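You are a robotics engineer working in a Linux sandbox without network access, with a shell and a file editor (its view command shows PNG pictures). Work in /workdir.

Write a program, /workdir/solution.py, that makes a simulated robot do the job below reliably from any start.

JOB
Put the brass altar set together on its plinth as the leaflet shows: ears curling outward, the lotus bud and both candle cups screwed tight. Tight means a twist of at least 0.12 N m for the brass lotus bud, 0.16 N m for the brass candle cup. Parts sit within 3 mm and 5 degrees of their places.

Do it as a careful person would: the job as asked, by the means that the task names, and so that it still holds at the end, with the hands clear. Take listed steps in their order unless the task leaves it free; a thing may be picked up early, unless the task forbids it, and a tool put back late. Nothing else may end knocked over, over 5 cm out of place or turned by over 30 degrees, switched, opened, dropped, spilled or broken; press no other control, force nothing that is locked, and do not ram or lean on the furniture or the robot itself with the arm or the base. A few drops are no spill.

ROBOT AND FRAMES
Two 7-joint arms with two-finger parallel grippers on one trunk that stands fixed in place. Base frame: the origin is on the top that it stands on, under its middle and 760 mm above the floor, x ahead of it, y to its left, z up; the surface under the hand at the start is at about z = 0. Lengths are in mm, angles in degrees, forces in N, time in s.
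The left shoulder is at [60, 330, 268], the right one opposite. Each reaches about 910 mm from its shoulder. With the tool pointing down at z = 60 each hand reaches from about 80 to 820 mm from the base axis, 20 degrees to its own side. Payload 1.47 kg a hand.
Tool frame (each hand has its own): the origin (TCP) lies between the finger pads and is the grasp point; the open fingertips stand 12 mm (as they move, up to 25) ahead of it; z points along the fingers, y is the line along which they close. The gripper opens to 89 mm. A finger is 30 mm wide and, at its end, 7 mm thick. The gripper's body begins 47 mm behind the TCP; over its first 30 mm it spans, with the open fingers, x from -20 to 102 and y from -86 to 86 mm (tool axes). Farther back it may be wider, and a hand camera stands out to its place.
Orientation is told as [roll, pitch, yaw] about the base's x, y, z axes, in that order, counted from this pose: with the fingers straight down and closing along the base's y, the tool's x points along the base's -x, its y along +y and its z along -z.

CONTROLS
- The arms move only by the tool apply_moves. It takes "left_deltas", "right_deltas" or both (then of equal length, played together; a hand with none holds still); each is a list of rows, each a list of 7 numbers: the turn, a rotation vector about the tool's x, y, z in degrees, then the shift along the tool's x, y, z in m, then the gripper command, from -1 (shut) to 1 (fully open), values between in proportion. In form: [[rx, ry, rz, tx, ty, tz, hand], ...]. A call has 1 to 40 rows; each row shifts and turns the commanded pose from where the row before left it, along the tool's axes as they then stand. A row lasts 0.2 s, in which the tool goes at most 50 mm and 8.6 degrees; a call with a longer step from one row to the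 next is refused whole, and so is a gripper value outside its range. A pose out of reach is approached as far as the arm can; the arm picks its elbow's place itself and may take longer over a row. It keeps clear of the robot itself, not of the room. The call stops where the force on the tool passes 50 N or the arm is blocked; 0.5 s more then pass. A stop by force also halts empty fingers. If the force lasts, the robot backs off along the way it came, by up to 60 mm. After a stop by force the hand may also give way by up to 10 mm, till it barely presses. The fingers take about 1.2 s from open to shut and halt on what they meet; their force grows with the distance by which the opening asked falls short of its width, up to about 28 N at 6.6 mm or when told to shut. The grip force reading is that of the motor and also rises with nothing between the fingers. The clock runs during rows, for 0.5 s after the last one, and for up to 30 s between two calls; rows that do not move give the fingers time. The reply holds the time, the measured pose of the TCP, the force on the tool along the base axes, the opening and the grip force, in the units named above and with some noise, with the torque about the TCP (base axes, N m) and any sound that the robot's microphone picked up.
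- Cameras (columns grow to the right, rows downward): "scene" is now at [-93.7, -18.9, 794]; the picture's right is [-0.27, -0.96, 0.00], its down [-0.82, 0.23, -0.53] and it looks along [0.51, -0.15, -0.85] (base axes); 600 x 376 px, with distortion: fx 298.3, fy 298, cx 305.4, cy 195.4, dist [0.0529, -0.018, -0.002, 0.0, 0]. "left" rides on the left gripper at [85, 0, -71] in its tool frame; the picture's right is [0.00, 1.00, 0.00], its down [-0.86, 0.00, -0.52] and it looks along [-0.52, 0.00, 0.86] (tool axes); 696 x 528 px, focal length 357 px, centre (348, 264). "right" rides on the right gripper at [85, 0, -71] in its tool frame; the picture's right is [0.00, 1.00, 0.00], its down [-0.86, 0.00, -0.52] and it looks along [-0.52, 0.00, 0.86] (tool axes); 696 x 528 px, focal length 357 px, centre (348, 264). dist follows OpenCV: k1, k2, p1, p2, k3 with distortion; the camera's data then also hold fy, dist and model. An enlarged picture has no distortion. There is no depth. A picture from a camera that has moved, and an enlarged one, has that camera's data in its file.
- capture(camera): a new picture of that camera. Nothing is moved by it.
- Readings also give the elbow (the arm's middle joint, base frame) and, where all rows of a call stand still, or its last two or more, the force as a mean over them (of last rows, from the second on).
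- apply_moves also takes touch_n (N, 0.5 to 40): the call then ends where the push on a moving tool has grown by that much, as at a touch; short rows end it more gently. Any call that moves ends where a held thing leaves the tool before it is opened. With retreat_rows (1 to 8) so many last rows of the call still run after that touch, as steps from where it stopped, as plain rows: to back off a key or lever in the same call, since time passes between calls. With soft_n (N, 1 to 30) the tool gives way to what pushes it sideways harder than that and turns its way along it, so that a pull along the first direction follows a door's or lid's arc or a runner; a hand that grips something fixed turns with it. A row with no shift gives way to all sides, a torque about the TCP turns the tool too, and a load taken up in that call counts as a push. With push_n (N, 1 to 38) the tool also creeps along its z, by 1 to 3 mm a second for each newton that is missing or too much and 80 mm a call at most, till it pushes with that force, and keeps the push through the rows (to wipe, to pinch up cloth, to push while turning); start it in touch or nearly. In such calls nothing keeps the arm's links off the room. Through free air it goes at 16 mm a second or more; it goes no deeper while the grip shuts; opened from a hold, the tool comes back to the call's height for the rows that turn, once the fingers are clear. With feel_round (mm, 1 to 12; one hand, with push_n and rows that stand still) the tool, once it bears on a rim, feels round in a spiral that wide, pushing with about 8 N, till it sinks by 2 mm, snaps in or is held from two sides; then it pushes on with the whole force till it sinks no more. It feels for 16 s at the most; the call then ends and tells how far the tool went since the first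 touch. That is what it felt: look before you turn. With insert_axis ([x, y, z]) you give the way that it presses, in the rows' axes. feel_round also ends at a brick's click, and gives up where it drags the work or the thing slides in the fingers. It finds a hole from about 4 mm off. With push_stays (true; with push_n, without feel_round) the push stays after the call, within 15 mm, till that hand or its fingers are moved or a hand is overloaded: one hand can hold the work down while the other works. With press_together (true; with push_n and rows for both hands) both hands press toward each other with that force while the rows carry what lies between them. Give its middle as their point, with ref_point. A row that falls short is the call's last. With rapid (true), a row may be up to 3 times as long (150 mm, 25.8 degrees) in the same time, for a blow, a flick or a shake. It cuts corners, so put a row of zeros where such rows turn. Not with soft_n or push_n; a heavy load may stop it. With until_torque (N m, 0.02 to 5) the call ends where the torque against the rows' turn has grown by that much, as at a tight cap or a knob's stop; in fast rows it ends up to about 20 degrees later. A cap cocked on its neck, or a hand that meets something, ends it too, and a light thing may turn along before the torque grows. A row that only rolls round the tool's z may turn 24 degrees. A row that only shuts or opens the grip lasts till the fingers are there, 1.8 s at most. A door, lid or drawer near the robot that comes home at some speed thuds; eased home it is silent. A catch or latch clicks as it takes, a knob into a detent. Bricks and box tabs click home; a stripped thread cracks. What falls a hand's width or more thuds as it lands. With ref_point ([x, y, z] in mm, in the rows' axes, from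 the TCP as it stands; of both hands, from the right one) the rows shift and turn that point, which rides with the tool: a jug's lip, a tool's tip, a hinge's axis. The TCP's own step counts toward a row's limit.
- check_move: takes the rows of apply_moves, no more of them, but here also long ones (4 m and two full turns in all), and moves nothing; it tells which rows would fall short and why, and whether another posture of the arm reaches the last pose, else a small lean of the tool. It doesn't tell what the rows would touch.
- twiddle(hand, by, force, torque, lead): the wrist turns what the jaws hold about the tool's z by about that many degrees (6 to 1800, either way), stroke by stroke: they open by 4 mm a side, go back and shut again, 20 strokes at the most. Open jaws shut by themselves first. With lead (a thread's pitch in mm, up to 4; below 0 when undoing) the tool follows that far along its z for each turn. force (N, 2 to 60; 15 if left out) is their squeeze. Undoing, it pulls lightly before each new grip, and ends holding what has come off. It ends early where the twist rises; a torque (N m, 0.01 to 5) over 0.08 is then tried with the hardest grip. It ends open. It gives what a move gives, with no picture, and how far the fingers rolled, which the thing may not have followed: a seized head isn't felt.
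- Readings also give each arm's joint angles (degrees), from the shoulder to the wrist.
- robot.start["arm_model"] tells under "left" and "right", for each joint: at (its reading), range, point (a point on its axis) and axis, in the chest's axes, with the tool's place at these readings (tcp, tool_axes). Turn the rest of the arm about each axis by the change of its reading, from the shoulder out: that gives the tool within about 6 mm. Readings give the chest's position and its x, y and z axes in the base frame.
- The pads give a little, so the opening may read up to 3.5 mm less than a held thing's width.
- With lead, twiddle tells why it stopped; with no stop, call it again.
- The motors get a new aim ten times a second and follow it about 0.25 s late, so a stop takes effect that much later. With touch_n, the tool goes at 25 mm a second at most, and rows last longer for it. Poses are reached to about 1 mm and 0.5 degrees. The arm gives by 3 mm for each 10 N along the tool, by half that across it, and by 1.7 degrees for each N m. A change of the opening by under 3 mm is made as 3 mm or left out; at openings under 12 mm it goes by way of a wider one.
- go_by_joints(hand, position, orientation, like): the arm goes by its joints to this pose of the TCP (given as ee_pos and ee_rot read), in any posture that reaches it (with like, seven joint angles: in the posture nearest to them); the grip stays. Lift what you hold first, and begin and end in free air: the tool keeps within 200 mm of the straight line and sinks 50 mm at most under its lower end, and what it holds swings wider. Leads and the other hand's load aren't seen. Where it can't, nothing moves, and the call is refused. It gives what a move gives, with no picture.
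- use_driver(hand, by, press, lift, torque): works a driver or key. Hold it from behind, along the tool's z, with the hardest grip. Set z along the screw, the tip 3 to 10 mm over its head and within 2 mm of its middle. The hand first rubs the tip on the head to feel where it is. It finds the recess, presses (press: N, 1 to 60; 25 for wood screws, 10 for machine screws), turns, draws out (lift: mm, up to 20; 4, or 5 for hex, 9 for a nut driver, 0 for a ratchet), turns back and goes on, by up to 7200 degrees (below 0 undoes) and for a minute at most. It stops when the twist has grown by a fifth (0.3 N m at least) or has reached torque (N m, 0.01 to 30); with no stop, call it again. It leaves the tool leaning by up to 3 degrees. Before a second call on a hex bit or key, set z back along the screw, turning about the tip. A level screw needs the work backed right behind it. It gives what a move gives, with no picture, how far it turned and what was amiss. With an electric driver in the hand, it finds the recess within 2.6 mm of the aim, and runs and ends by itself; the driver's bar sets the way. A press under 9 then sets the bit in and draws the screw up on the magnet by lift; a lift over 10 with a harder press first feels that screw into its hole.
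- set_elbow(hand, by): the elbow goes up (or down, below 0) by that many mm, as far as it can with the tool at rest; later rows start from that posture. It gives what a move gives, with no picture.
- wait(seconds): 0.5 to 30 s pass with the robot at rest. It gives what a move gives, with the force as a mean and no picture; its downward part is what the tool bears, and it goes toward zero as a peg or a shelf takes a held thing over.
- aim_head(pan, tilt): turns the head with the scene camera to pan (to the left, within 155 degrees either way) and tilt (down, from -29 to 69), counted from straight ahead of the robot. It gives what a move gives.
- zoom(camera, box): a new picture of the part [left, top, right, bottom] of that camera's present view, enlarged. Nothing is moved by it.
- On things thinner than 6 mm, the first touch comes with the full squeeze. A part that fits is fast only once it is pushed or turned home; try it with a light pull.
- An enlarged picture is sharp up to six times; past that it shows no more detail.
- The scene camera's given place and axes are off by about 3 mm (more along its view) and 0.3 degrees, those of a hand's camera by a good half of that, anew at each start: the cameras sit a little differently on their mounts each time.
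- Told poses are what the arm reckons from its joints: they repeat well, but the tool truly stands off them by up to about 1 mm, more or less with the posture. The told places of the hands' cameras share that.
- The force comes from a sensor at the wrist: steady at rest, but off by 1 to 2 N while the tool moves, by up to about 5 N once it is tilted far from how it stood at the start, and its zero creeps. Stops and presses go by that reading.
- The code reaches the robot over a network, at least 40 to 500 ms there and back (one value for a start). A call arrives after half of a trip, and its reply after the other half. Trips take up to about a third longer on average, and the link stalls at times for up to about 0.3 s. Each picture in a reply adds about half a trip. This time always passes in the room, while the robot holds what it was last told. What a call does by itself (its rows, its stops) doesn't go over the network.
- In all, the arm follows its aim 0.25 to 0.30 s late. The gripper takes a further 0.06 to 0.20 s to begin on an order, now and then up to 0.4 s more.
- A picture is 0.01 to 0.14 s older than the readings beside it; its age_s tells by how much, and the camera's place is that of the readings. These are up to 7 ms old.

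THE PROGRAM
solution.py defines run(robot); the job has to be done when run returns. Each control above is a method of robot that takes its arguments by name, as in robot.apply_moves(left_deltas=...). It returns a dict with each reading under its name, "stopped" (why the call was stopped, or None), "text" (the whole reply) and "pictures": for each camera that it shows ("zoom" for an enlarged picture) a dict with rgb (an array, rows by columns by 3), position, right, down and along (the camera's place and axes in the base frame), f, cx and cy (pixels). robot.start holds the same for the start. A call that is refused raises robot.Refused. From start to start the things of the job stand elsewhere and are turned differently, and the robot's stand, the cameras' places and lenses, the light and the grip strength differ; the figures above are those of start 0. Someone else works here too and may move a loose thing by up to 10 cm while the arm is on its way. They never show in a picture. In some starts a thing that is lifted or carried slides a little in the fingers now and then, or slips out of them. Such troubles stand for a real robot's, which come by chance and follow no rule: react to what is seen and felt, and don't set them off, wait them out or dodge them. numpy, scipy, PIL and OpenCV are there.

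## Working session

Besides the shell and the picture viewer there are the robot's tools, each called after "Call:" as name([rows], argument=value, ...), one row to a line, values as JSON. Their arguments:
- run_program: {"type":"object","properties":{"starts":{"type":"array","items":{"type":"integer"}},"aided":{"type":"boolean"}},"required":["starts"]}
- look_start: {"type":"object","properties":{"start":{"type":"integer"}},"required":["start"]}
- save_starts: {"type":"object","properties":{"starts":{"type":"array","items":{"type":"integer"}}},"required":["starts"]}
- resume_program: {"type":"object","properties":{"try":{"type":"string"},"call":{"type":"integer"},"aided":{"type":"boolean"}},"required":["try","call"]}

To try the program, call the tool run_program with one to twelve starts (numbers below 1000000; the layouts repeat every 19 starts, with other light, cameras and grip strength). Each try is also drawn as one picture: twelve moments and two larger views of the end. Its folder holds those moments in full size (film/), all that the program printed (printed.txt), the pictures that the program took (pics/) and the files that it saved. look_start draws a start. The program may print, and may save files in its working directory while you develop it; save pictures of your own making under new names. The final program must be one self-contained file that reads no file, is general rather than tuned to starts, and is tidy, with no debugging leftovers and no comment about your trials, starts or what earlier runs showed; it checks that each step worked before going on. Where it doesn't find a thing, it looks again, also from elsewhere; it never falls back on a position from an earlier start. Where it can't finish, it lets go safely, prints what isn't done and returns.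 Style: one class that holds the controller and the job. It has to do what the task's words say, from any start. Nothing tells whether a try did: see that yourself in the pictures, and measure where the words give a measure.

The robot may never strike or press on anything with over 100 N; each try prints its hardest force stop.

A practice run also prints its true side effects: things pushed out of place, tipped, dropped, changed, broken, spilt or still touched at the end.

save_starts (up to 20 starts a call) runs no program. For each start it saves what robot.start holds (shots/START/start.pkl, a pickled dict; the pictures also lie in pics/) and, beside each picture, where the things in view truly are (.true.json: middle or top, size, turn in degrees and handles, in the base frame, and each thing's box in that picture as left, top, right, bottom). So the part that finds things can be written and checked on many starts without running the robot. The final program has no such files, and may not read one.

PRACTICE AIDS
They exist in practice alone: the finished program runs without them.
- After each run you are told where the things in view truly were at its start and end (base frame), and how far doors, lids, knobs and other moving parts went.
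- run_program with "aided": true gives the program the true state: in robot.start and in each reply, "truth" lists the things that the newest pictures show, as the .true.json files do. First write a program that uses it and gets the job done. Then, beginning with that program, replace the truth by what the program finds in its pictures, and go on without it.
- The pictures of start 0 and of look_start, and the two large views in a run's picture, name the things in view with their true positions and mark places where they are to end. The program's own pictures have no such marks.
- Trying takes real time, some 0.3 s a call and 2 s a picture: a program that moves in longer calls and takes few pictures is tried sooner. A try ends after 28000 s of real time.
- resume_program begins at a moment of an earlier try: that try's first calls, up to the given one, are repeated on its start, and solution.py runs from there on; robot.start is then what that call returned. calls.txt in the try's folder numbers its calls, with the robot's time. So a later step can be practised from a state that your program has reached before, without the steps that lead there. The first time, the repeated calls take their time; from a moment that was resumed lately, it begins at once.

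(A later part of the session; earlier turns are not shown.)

View /workdir/tmp/a.png

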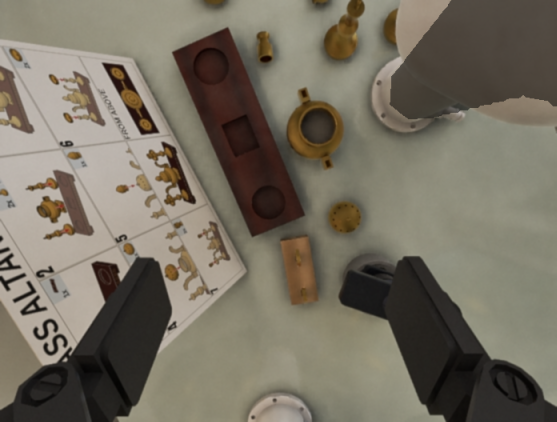

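```bash
cd /workdir && ls && wc -l src/* && cat build.sh && cat src/p1_geometry.py
```

```text
build.sh
dev
pics
runs
shots
solution.py
src
start0
tmp
  203 src/p1_geometry.py
  403 src/p2_vision.py
  108 src/p3_motion.py
  834 src/p4_job.py
 1548 total
#!/bin/sh
cd /workdir; cat src/p1_geometry.py src/p2_vision.py src/p3_motion.py src/p4_job.py > solution.py
for t in "$@"; do cat dev/$t.py >> solution.py; done
python3 -c "import solution" && wc -l solution.py
"""Puts the brass altar set together on its plinth, in the order of the leaflet.

Every thing is modelled as a union of convex pieces. The hand cameras find the things by
their silhouettes and measure them by their edges. Lengths are in mm, angles in degrees,
forces in N; poses are 4 x 4 matrices in the base frame.
"""
from contextlib import suppress
from functools import lru_cache
from itertools import product
from types import SimpleNamespace as Record

import cv2
import numpy as np
from numpy.linalg import inv, norm
from scipy import ndimage
from scipy.spatial import ConvexHull
from scipy.spatial.transform import Rotation


# ---------------------------------------------------------------- poses

def shift(x, y, z):
    pose = np.eye(4)
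    pose[:3, 3] = x, y, z
    return pose


def turn(x, y, z):
    """The pose that turns by a rotation vector."""
    pose = np.eye(4)
    pose[:3, :3] = cv2.Rodrigues(np.radians([x, y, z]))[0]
    return pose


def twist(six):
    return shift(*six[:3]) @ turn(*six[3:])


def turn_of(pose):
    return Rotation.from_matrix(pose[..., :3, :3]).as_rotvec(degrees=True)


def moved(pose, points):
    return np.asarray(points, float) @ pose[:3, :3].T + pose[:3, 3]


def raised(pose, by):
    return shift(0, 0, by) @ pose


def unit(vectors):
    return vectors / np.maximum(norm(vectors, axis=-1, keepdims=True), 1e-9)


def heading(vector):
    return np.degrees(np.arctan2(vector[..., 1], vector[..., 0]))


def tilt_of(pose):
    return np.degrees(np.arccos(np.clip(pose[2, 2], -1, 1)))


def tool_pose(at, yaw, lean=0):
    """Fingers down, the camera looking toward yaw; a lean points the fingers that way too."""
    return shift(*at) @ turn(0, 0, yaw) @ turn(0, 180 - lean, 0)


# ---------------------------------------------------------------- shapes

def ring(radius, z, x=0):
    angle = np.linspace(0, 2 * np.pi, 40, endpoint=False)
    return np.c_[x + radius * np.cos(angle), radius * np.sin(angle), np.full(len(angle), z)]


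def oblong(half_x, half_y, z, x=0):
    return np.array([(x + a * half_x, b * half_y, z) for a, b in ((1, 1), (-1, 1), (-1, -1), (1, -1))], float)


def lathe(*profile):
    return [np.vstack([ring(*a), ring(*b)]) for a, b in zip(profile, profile[1:]) if b[1] > a[1]]


def box(x, y, z):
    return [np.array(list(product(x, y, z)), float)]


def plate(half, *outline):
    return [np.array([(x, y, z) for x, z in outline for y in (-half, half)], float)]


def solid(material, pieces, rims=()):
    """A union of convex pieces; rims are the edges of dark hollows in its upper faces."""
    planes = [np.unique(ConvexHull(piece).equations.round(5), axis=0) for piece in pieces]
    points = np.vstack(pieces)
    middle = (points.min(0) + points.max(0)) / 2
    return Record(material=material, pieces=pieces, rims=rims, points=points, middle=middle,
                  radius=norm(points - middle, axis=1).max(), planes=np.vstack(planes),
                  first_planes=np.cumsum([0] + [len(p) for p in planes[:-1]]))


SHAPES = {
    'plinth': solid('rosewood', box((-165, 165), (-50, 50), (0, 32)),
                    [ring(28.9, 32, -120), ring(28.9, 32, 120), oblong(28.9, 22.9, 32)]),
    'block': solid('wood', box((-60, 60), (-25, 25), (0, 22))),
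    'candlestick': solid('brass', lathe(
        (28, 0), (28, 10.7), (17.8, 19), (10, 28), (8, 46.6), (15, 54.6), (15, 64.4), (8, 73), (8, 96.9),
        (12, 101.7), (12, 105.8), (2.9, 105.8), (2.9, 122.8))),
    'censer': solid('brass', lathe(
        (19, 10), (17, 17), (31, 30), (42.3, 40.3), (46, 50.6), (43.55, 62.9), (29.2, 76.1), (29.25, 92.7))
        + box((-28.1, 28.1), (-22.1, 22.1), (0, 10)) + box((-64.9, 64.9), (-6.75, 6.75), (45.3, 64.9)),
        [oblong(5.6, 3.6, 64.9, -56.6), oblong(5.6, 3.6, 64.9, 56.6)]),
    'ear': solid('brass', plate(3, (-4, 0), (4, 0), (5, 1), (5, 16), (-5, 16), (-5, 1))
                 + plate(3, (-6.9, 16), (6.9, 16), (6.9, 46.5), (-4.6, 53))
                 + plate(3, (-4.6, 53), (6.9, 46.5), (16, 61.8), (8.5, 72.7))
                 + plate(3, (8.5, 72.7), (16, 61.8), (27.5, 63), (29.3, 68.5), (28.5, 72), (21, 76.2), (17, 76.2))),
    'lid': solid('brass', lathe(
        (25.4, 0), (25.4, 7), (29.15, 7), (29.15, 15.3), (27.4, 21.3), (19.7, 28.5), (10, 32.8), (2.9, 34),
        (2.8, 44.5))),
    'bud': solid('brass', lathe((10, 0), (9.9, 3), (8.5, 6), (12.45, 12.9), (12.45, 23.1), (7.9, 32.2), (1, 39.1))),
    'pan': solid('brass', lathe((14, 0), (29.15, 4.2), (29.15, 15))),
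    'cup': solid('brass', lathe((11, 0), (11, 4), (8, 8.2), (9, 15.1), (13, 20), (13, 40.1)), [ring(10.5, 40.1)]),
}

# The turns in which a thing can lie at rest on a level top.
RESTS = {
    'plinth': [(0, 0, 0)],
    'block': [(0, 0, 0)],
    'candlestick': [(0, 0, 0), (99.5, 0, 0)],
    'censer': [(0, 0, 0), (65, 0, 0), (110, 0, 0), (180, 0, 0)],
    'ear': [(90, 0, 0), (-90, 0, 0)],
    'lid': [(0, 0, 0), (137, 0, 0)],
    'bud': [(0, 0, 0), (90, 0, 0)],
    'pan': [(0, 0, 0), (180, 0, 0)],
    'cup': [(0, 0, 0), (83, 0, 0), (180, 0, 0)],
}
ROUND = ('candlestick', 'lid', 'bud', 'pan', 'cup')


def look_alikes(kind):
    """The kinds that only a close look tells from this one."""
    return next((group for group in (('lid', 'pan'), ('bud', 'cup')) if kind in group), (kind,))


def thing_of(kind, pose):
    return Record(kind=kind, shape=SHAPES[kind], pose=pose)


def middle_of(thing):
    return moved(thing.pose, thing.shape.middle)


def resting(kind, rest, yaw, at):
    """The pose of a thing that rests on the level at[2] with its middle over at."""
    shape = SHAPES[kind]
    pose = turn(0, 0, yaw) @ turn(*rest) @ shift(*-shape.middle)
    return shift(at[0], at[1], at[2] - moved(pose, shape.points)[:, 2].min()) @ pose


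def fingertip(opening):
    """How far the fingertips stand ahead of the TCP; they swing on links."""
    return np.sqrt(55 ** 2 - (opening / 2 - 9) ** 2) - 29.5


@lru_cache(maxsize=None)
def hand_shape(opening):
    """The gripper with its camera, in the tool frame."""
    half, tip = opening / 2, fingertip(opening)
    elbow_y, elbow_z = np.interp(opening, (0, 25, 89), (54, 65, 87)), np.interp(opening, (0, 25, 89), (-39, -43, -66))
    link = [(x, y, z) for x in (-8, 8) for y, z in (
        (half + 16, tip - 42), (half + 12, tip - 53), (elbow_y, elbow_z + 2), (elbow_y - 8, elbow_z - 14))]
    strut = [(x, y, z) for x in (-15, 15) for y, z in ((half + 5, tip - 42), (half + 18, tip - 42), (13, -76), (27, -76))]
    finger = (box((-16, 16), (half, half + 6.5), (tip - 42, tip - 1))
              + box((-9, 9), (half + 6, half + 14), (tip - 46, tip - 7)) + [np.array(link), np.array(strut)])
    body = (box((-26, 26), (-52, 52), (-100, -47)) + box((-38, 38), (-50, 50), (-185, -100))
            + box((-56, -26), (-18, 18), (-120, -81)) + box((38, 80), (-6, 6), (-125, -88))
            + box((74, 112), (-14, 14), (-98, -60)) + lathe((46, -295), (46, -185)))
    fingers = finger + [piece * (1, -1, 1) for piece in finger]
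    return Record(fingers=solid('hand', fingers), skin=np.vstack([skin_of(piece) for piece in fingers + body]))


def skin_of(piece):
    """Points along the lines between the corners of a convex piece."""
    spacing = max(7, np.ptp(piece, axis=0).min() / 4)
    lines = [np.linspace(a, b, int(norm(a - b) / spacing) + 2) for i, a in enumerate(piece) for b in piece[:i]]
    points = np.vstack([piece] + lines)
    first = np.unique((points / spacing).round(), axis=0, return_index=True)[1]
    return np.vstack([piece, points[first]])


def first_hit(thing, eye, points):
    """Where the rays from eye through points first meet a thing: 1 at the point, inf for a miss."""
    local = inv(thing.pose)
    eye, shape = moved(local, eye), thing.shape
    rays = moved(local, points) - eye
    hits = np.full(len(rays), np.inf)
    near = norm(np.cross(unit(rays), shape.middle - eye), axis=1) < shape.radius
    if near.any():
        slope = rays[near] @ shape.planes[:, :3].T + 1e-12
        at = -(shape.planes[:, :3] @ eye + shape.planes[:, 3]) / slope
        enter = np.maximum.reduceat(np.where(slope < 0, at, 0), shape.first_planes, axis=1)
        leave = np.minimum.reduceat(np.where(slope > 0, at, np.inf), shape.first_planes, axis=1)
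        hits[near] = np.where(enter < leave, enter, np.inf).min(1)
    return hits
```

```bash
cd /workdir && cat src/p2_vision.py | head -600
```

```text
# ---------------------------------------------------------------- pictures

def camera_pose(picture):
    pose = shift(*picture['position'])
    pose[:3, :3] = Rotation.from_matrix(np.transpose([picture[k] for k in ('right', 'down', 'along')])).as_matrix()
    return pose


def view_of(picture, correction):
    told = camera_pose(picture)
    return Record(told=told, pose=told @ correction, f=picture['f'],
                  centre=np.array([picture['cx'], picture['cy']]) - 0.5,
                  rgb=cv2.GaussianBlur(np.asarray(picture['rgb'], np.float32), (0, 0), 0.8))


def project(view, points):
    local = moved(inv(view.pose), points)
    return view.centre + view.f * local[..., :2] / np.maximum(local[..., 2:], 1)


def inside(view, pixels, margin=0):
    return ((pixels >= margin) & (pixels <= np.array(view.rgb.shape[1::-1]) - 1 - margin)).all(-1)


def sample(image, pixels):
    return cv2.remap(np.asarray(image, np.float32), pixels.astype(np.float32), None, cv2.INTER_LINEAR)


def fill(image, pixels, value=1):
    hull = cv2.convexHull(np.round(np.clip(pixels, -2000, 2000) * 8).astype(np.int32))
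    cv2.fillConvexPoly(image, hull, value, shift=3)


def silhouette(view, things, grow=0):
    mask = np.zeros(view.rgb.shape[:2], np.uint8)
    for thing in things:
        for piece in thing.shape.pieces:
            fill(mask, project(view, moved(thing.pose, piece)))
    return cv2.dilate(mask, np.ones((2 * grow + 1, 2 * grow + 1), np.uint8)) > 0


def chain_mask(view, chains):
    """The pixels that chains of balls cover; each chain has rows of x, y, z and radius."""
    mask = np.zeros(view.rgb.shape[:2], np.uint8)
    ball = unit(np.array(list(product((-1, 0, 1), repeat=3)), float))
    for link in (np.linspace(a, b, 12) for chain in chains for a, b in zip(chain, chain[1:])):
        for *centre, radius in link[moved(inv(view.pose), link[:, :3])[:, 2] > link[:, 3] + 20]:
            fill(mask, project(view, centre + radius * ball))
    return mask > 0


def tones(rgb):
    """Redness, yellowness and brightness, as logarithms."""
    red, green, blue = np.moveaxis(np.log(rgb + 6), -1, 0)
    return red - green, green - blue, (red + green + blue) / 3


def table_tone(views):
    """The commonest pale colour in these views: the table under this light and camera."""
    red, yellow, bright = tones(np.vstack([view.rgb[::4, ::4].reshape(-1, 3) for view in views]))
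    pale = bright > np.median(bright) - 0.4
    green, warm = (yellow - red)[pale], (yellow + red)[pale]
    level = np.percentile(green, 75)
    for _ in range(5):
        near = abs(green - level) < 0.03
        level = np.median(green[near])
    return (np.median(warm[near]) - level) / 2, (np.median(warm[near]) + level) / 2


def materials(view, table):
    """Masks of what each pixel is made of."""
    red, yellow, bright = tones(view.rgb)
    red, yellow = red - table[0], yellow - table[1]
    bare = (abs(cv2.blur(yellow - red, (3, 3))) < 0.045) & (abs(yellow + red) < 0.25)
    bare &= bright > np.percentile(bright, 75) - 0.8
    brass = (yellow > 0.36) & (red > 0.26 * yellow) & (yellow - red > 0.17)
    brass |= ndimage.binary_dilation(brass, np.ones((3, 3))) & (yellow > 0.22) & (yellow - red > 0.1)
    wood = (red > 0.17) & (yellow > 0.17) & (abs(yellow - red) < 0.15)
    return {'table': ndimage.binary_opening(bare, np.ones((5, 5))),
            'brass': ndimage.binary_fill_holes(brass) & ~ndimage.binary_opening(bare, np.ones((9, 9))),
            'wood': ndimage.binary_opening(wood, np.ones((3, 3))),
            'rosewood': (red - yellow > 0.14) & (red > 0.17) & (yellow < 0.2)}


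# ---------------------------------------------------------------- measuring by edges

def along_loop(view, loop, spacing):
    """Points along a closed line, with the picture's normals that point out of it."""
    pixels = project(view, loop)
    sides = np.roll(pixels, -1, 0) - pixels
    ends = np.r_[0, np.cumsum(norm(sides, axis=1))]
    at = np.arange(spacing / 2, ends[-1], spacing)
    side = np.searchsorted(ends, at) - 1
    share = ((at - ends[side]) / np.diff(ends)[side])[:, None]
    normals = sides[:, ::-1] * (1, -1)
    return (loop[side] * (1 - share) + np.roll(loop, -1, 0)[side] * share,
            unit(normals[side]) * np.sign((normals * pixels).sum()))


def outline(view, thing, others):
    """The visible edges of a thing: points, normals in the picture, and which are rims."""
    eye, shape = view.pose[:3, 3], thing.shape
    spacing = max(3, view.f / norm(middle_of(thing) - eye) * min(shape.radius / 30, 2))
    loops = [moved(thing.pose, piece) for piece in shape.pieces]
    loops = [p[cv2.convexHull(project(view, p).astype(np.float32), returnPoints=False)[:, 0]] for p in loops]
    rims = [moved(thing.pose, rim) for rim in shape.rims] if tilt_of(thing.pose) < 30 else []
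    lines = [along_loop(view, loop, spacing) for loop in loops + rims]
    points, normals = (np.vstack(part) for part in zip(*lines))
    rim = np.concatenate([np.full(len(line[0]), i >= len(loops)) for i, line in enumerate(lines)])
    keep = inside(view, project(view, points), 6)
    if shape.material != 'brass':
        keep &= moved(inv(thing.pose), points)[:, 2] > shape.points[:, 2].max() - 0.1
    out = normals @ view.pose[:3, :2].T
    for step in (0.2, 1.0):
        keep[keep] = rim[keep] | np.isinf(first_hit(thing, eye, (points + step * out)[keep]))
    keep[keep & rim] = first_hit(thing, eye, points[keep & rim]) > 0.99
    for other in others:
        beyond = first_hit(other, eye, (points + 1.2 * out)[keep])
        before = first_hit(other, eye, (points - 0.8 * out)[keep])
        alike = other.shape.material == shape.material
        keep[keep] = (before > 0.995) & np.where(alike & ~rim[keep], np.isinf(beyond), beyond > 0.995)
    return points[keep], normals[keep], rim[keep]


def edges(view, thing, others, reach):
    """Searches a view for the thing's edges within reach of where they should be.

    Gives the model's points, the normals of the planes through the camera and the edges
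    found, each point's distance from its plane, and whether an edge was found at all.
    """
    points, normals, rim = outline(view, thing, others)
    if not len(points):
        return points, points, np.zeros(0), np.zeros(0, bool)
    eye = view.pose[:3, 3]
    span = max(reach * view.f / norm(points.mean(0) - eye), 2.5)
    step = max(span / 14, 0.7)
    offsets = np.arange(-int(span / step) - 5, int(span / step) + 6) * step
    pixels = project(view, points)
    lines = pixels[:, None] + offsets[:, None] * normals[:, None]
    across = normals[:, None, ::-1] * (1, -1) * max(step, 1.2)
    limit = np.array(view.rgb.shape[1::-1]) - 1
    colours = sum(sample(view.rgb, np.clip(lines + k * across, 0, limit)) for k in (-1, 0, 1)) / 3
    slope = norm(colours[:, 5:-3] - colours[:, 3:-5], axis=-1)
    red, yellow, bright = tones(colours)
    yellow = np.minimum(yellow - view.tone[1], 1 if thing.kind == 'ear' else 0.5)  # no edges within the brass
    tone = {'brass': yellow, 'rosewood': red - yellow, 'wood': red}[thing.shape.material]
    tone = np.where(rim[:, None], -bright, tone)
    score = slope * np.clip((tone[:, :-8] - tone[:, 8:] - 0.03) * 4, 0, 1)
    row, best = np.arange(len(points)), score[:, 1:-1].argmax(1) + 1
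    low, peak, high = (slope[row, best + k] for k in (-1, 0, 1))
    between = np.clip((low - high) / np.minimum(2 * (low - 2 * peak + high), -1e-3), -1, 1)
    found = (pixels + (offsets[best + 4] + between * step)[:, None] * normals - view.centre) / view.f
    planes = unit(np.c_[normals, -(normals * found).sum(1)]) @ view.pose[:3, :3].T
    return points, planes, ((points - eye) * planes).sum(1), score[row, best] > 1.5


def leverage(points, planes, frame):
    """How the distances from the planes change with a small twist in a frame."""
    planes = planes @ frame[:3, :3]
    return np.c_[planes, np.radians(np.cross(moved(inv(frame), points), planes))]


def robust_step(slopes, gaps, weights, sofar, spread, scale):
    """The change of parameters that closes the gaps, with outliers played down."""
    step = np.zeros(len(spread))
    for width in scale * np.array([4, 3, 2, 1.5, 1, 1, 1]):
        weighted = slopes.T * weights / (1 + ((gaps + slopes @ step) / width) ** 2) ** 2
        step = np.linalg.solve(weighted @ slopes + np.diag(spread ** -2.0), -weighted @ gaps - sofar / spread ** 2)
    return step


def fit(thing, views, others, spread, frame=None, reaches=(6, 4, 2, 1, 1)):
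    """Fits a thing's pose to its edges; spread is how far each of its six freedoms may be off.

    Gives the pose, how many points of the outline are visible, the share of them that lie
    on an edge, and that share for the upper and lower ends of the outline alone.
    """
    frame = shift(*middle_of(thing)) if frame is None else frame
    trial, total = thing_of(thing.kind, thing.pose), np.zeros(7)
    spread = np.r_[spread, 0.1]  # the seventh freedom swells the outline, as blur and glare do
    for reach in reaches:
        seen = [edges(view, trial, others + view.blinds + view.held, reach) for view in views]
        points, planes, gaps, found = (np.concatenate(part) for part in zip(*seen))
        if found.sum() < 8:
            return Record(pose=thing.pose, count=len(found), match=0.0, ends=0.0)
        slopes = np.c_[leverage(points, planes, frame @ twist(total[:6])), np.ones(len(gaps))]
        step = robust_step(slopes, gaps + total[6], found * 3000 / max(found.sum(), 100), total, spread, reach / 4)
        total += step
        trial.pose = frame @ twist(total[:6]) @ inv(frame) @ thing.pose
    tolerance = 0.3 + 0.5 * norm(middle_of(trial) - views[0].pose[:3, 3]) / views[0].f
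    good = found & (abs(gaps + slopes[:, :6] @ step[:6]) < tolerance)
    ends = abs(planes @ views[0].pose[:3, 0]) < 0.7
    return Record(pose=trial.pose, count=len(good), match=good.mean(), ends=good[ends].sum() / max(ends.sum(), 1))


def fit_camera(views, things):
    """Finds how a camera sits off its told place, from views of the same standing things."""
    spread = np.r_[3, 3, 3, 0.3, 0.3, 0.3, np.tile([9, 9, 0.15, 0.02, 0.02, 5], len(things)),
                   np.tile([0.25, 0.25, 0.25, 0.02, 0.02, 0.02], len(views))]
    total = np.zeros((len(spread) // 6, 6))
    starts = [(shift(*middle_of(thing)), thing.pose) for thing in things]
    for reach in (8, 5, 3, 2, 1, 1):
        rows = []
        for (i, thing), (j, view) in product(enumerate(things, 1), enumerate(views, 1 + len(things))):
            others = [other for other in things if other is not thing] + view.blinds
            points, planes, gaps, found = edges(view, thing, others, reach)
            slopes = np.zeros((len(points), len(total), 6))
            slopes[:, i] = leverage(points, planes, starts[i - 1][0])
            slopes[:, 0] = slopes[:, j] = -leverage(points, planes, view.pose)
            rows.append((slopes.reshape(-1, total.size), gaps, found * 8.0))
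        total += robust_step(*map(np.concatenate, zip(*rows)), total.ravel(), spread, reach / 3).reshape(-1, 6)
        for thing, (frame, pose), six in zip(things, starts, total[1:]):
            thing.pose = frame @ twist(six) @ inv(frame) @ pose
        for view, six in zip(views, total[1 + len(things):]):
            view.pose = view.told @ twist(total[0]) @ twist(six)
    return twist(total[0])


# ---------------------------------------------------------------- finding things

CELL = 2.0
CORNER = np.array([-400.0, -1200.0])
CELLS = (1000, 800)


def cell_of(points):
    return (np.asarray(points)[..., :2] - CORNER) / CELL


def level_grid(z, every=1):
    """The points of the map at a height, as rows along y by columns along x."""
    y, x = np.mgrid[:CELLS[0]:every, :CELLS[1]:every] * CELL
    return np.dstack([x + CORNER[0], y + CORNER[1], np.full(x.shape, z)])


def shadow(view, kind, pose):
    """The cells of the table that a thing hides from a camera, and the corner of that patch."""
    eye, shape = view.pose[:3, 3], SHAPES[kind]
    points = moved(pose, shape.points)
    cells = cell_of(eye + (points - eye) * eye[2] / np.maximum(eye[2] - points[:, 2:], eye[2] / 4))
    corner = np.floor(cells.min(0)).astype(int)
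    size = np.ceil(cells.max(0)).astype(int) - corner + 1
    patch = np.zeros(size[::-1] * 4, np.uint8)
    for part in np.split(cells - corner, np.cumsum([len(piece) for piece in shape.pieces[:-1]])):
        fill(patch, part * 4 + 1.5, 255)
    return cv2.resize(patch, size, interpolation=cv2.INTER_AREA) / np.float32(255), corner


def cut(image, corner, size):
    return cv2.getRectSubPix(image, tuple(map(int, size)), tuple(map(float, corner + (np.array(size) - 1) / 2)))


def slide(views, maps, kind, pose, reach):
    """Slides a thing over the table to where its silhouettes cover the most evidence."""
    cells = int(reach / CELL)
    gains = 0
    for view, evidence in zip(views, maps):
        patch, corner = shadow(view, kind, pose)
        window = cut(evidence, corner - cells, np.array(patch.shape[::-1]) + 2 * cells)
        gains = gains + cv2.matchTemplate(window, patch, cv2.TM_CCORR)
    row, column = np.unravel_index(gains.argmax(), gains.shape)
    return gains.max(), shift((column - cells) * CELL, (row - cells) * CELL, 0) @ pose


def yaws_of(kind, rest):
    if kind in ROUND and rest[0] % 180 == 0:
        return [0]
    whole = 180 if rest[0] % 180 == 0 else 360
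    return np.linspace(0, whole, int(np.radians(whole) * SHAPES[kind].radius / 8), endpoint=False)


def best_guess(views, maps, kinds, at, reach):
    """The kind and resting pose that explain the most of the evidence near a place."""
    options = []
    for kind, rest in ((kind, rest) for kind in kinds for rest in RESTS[kind]):
        shadows = [shadow(view, kind, resting(kind, rest, 0, at)) for view in views]
        margin = int((reach + SHAPES[kind].radius / 2) / CELL)
        there = sum((cut(evidence, corner - margin, np.array(patch.shape[::-1]) + 2 * margin) > 0).sum()
                    for evidence, (patch, corner) in zip(maps, shadows))
        area = sum(patch.sum() for patch, _ in shadows)
        if there > 0.35 * area:
            options.append((area, kind, rest))
    best = Record(gain=0)
    for area, kind, rest in sorted(options, reverse=True):
        if area < best.gain:
            break
        poses = (resting(kind, rest, yaw, at) for yaw in yaws_of(kind, rest))
        pose = max((slide(views[:3], maps[:3], kind, pose, reach) for pose in poses), key=lambda found: found[0])[1]
        pivot = shift(*moved(pose, SHAPES[kind].middle))
        poses = (pivot @ turn(0, 0, k * 150 / SHAPES[kind].radius) @ inv(pivot) @ pose for k in (0, -1, 1, -2, 2))
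        gain, pose = max((slide(views, maps, kind, pose, 10) for pose in poses), key=lambda found: found[0])
        shadows = [shadow(view, kind, pose) for view in views]
        seen = sum((patch * (cut(evidence, corner, patch.shape[::-1]) != 0)).sum()
                   for evidence, (patch, corner) in zip(maps, shadows))
        if gain > max(best.gain, 0.55 * seen) and seen > 0.45 * area:
            best = Record(gain=gain, thing=thing_of(kind, pose))
    return best


def evidence_for(view, material, known):
    """Per pixel: above 0 for unexplained material, below 0 for anything else, 0 where nothing is seen."""
    masks = view.materials
    picture = np.select([masks[material], masks['table'], masks['brass']], [1, -1, 0], -0.8)
    picture[view.blind | silhouette(view, [thing for thing in known if thing.shape.material == material], 3)] = 0
    return picture.astype(np.float32)


def detect(views, known, wanted, ground):
    """Finds the wanted things, all of one material, where the known ones explain nothing."""
    groups, found, tried = [look_alikes(kind) for kind in wanted], [], set()
    pixels = [project(view, level_grid(0)) for view in views]
    levels = [[project(view, level_grid(z, 2)) for view in views] for z in (8, 38)]
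    while groups:
        pictures = [evidence_for(view, SHAPES[wanted[0]].material, known + found) for view in views]
        maps = [sample(picture, at) for picture, at in zip(pictures, pixels)]
        spots = False
        for level in levels:
            votes = np.array([sample(picture, at) for picture, at in zip(pictures, level)])
            ayes = (votes > 0.5).sum(0)
            spots = spots | (ayes >= min(2, len(views))) & (ayes > 0.45 * (votes != 0).sum(0)) & (votes.min(0) > -0.95)
        kinds, guesses = sorted(set(sum(groups, ()))), []
        for rows, columns in ndimage.find_objects(ndimage.label(spots)[0]):
            ends = (columns.start, rows.start), (columns.stop, rows.stop)
            low, high = (np.array(ends) - 0.5) * 2 * CELL + CORNER
            if ends in tried or (high - low).max() < 0.4 * min(SHAPES[kind].radius for kind in kinds):
                continue
            shares = [np.mean(cut(evidence, cell_of(low).round() - 8, (high - low) / CELL + 16) != 0) for evidence in maps]
            use = [i for i in np.argsort(shares)[::-1][:5] if shares[i] > 0.5 * max(shares)]
            at = (low + high) / 2
            guess = best_guess([views[i] for i in use], [maps[i] for i in use], kinds, (*at, ground(at)),
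                               (high - low).max() / 2 + 12)
            if guess.gain:
                guesses.append(guess)
            else:
                tried.add(ends)
        fresh = []
        for guess in sorted(guesses, key=lambda g: -g.gain):
            apart = all(norm(middle_of(guess.thing) - middle_of(other)) > other.shape.radius + 25 for other in fresh)
            if apart and look_alikes(guess.thing.kind) in groups:
                groups.remove(look_alikes(guess.thing.kind))
                fresh.append(guess.thing)
        if not fresh:
            break
        found += fresh
    return found


def resting_spread(thing):
    """How far a resting thing may be off in x, y, z and turned about them."""
    upright = abs(thing.pose[2, 2]) > 0.98
    if upright:
        return 8, 8, 0.2, 0.1, 0.1, 0.01 if thing.kind in ROUND else 6
    return 8, 8, 0.4, 2, 2, 15


def identify(views, guess, others, level):
    """Tells a thing from its look-alikes and finds how it rests, from close views."""
    results = []
    at = (*middle_of(guess)[:2], level)
    for kind in look_alikes(guess.kind):
        for rest in RESTS[kind]:
            if len(look_alikes(kind)) == 1:
                poses = [guess.pose] * (rest == RESTS[kind][0])
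            else:
                poses = [resting(kind, rest, yaw, at) for yaw in yaws_of(kind, rest)[::2]]
            for pose in poses:
                trial = thing_of(kind, pose)
                result = fit(trial, views, others, resting_spread(trial), reaches=(9, 7, 5, 3, 2, 1, 1))
                results.append(Record(kind=kind, overturned=rest[0] == 180, **vars(result)))
    return max(results, key=lambda result: result.match - 0.12 * result.overturned)


def support(views, thing, others):
    """The share of a thing's visible silhouette that has its colour; None where little is visible."""
    agree = visible = whole = 0
    for view in views:
        mask = silhouette(view, [thing])
        whole = max(whole, shadow(view, thing.kind, thing.pose)[0].sum() * (CELL * view.f / view.pose[2, 3]) ** 2 / 2)
        if mask.any():
            mask &= ~view.blind & ~silhouette(view, [other for other in others if other.shape.material == 'brass'], 2)
            own = view.materials[thing.shape.material]
            bare = view.materials['table'] | view.materials['rosewood'] | view.materials['wood']
            agree += (mask & own).sum()
            visible += (mask & (own | bare)).sum()
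    return agree / visible if visible > 0.3 * whole else None


def carve(views, things):
    """A map of how high unknown things may stand: space seen against the bare table is free."""
    marks = []
    for view in views:
        free = view.materials['table'] | silhouette(view, things, 9)
        marks.append(np.where(view.blind, 0, np.where(ndimage.binary_closing(free, np.ones((5, 5))) | free, -9, 1)))
    heights = unknown = 0
    for z in range(0, 300, 10):
        votes = np.array([sample(mark, project(view, level_grid(z, 4))) for view, mark in zip(views, marks)])
        solid_here = votes.min(0) > -4
        if z == 0:
            unknown = solid_here & (votes.max(0) > 0.5)
        heights = np.where(unknown & solid_here & ((heights == z) | ((votes > 0.5).sum(0) > 2)), z + 10, heights)
    return np.roll(np.kron(heights, np.ones((4, 4))), (-2, -2), (0, 1)).astype(np.float32)
```

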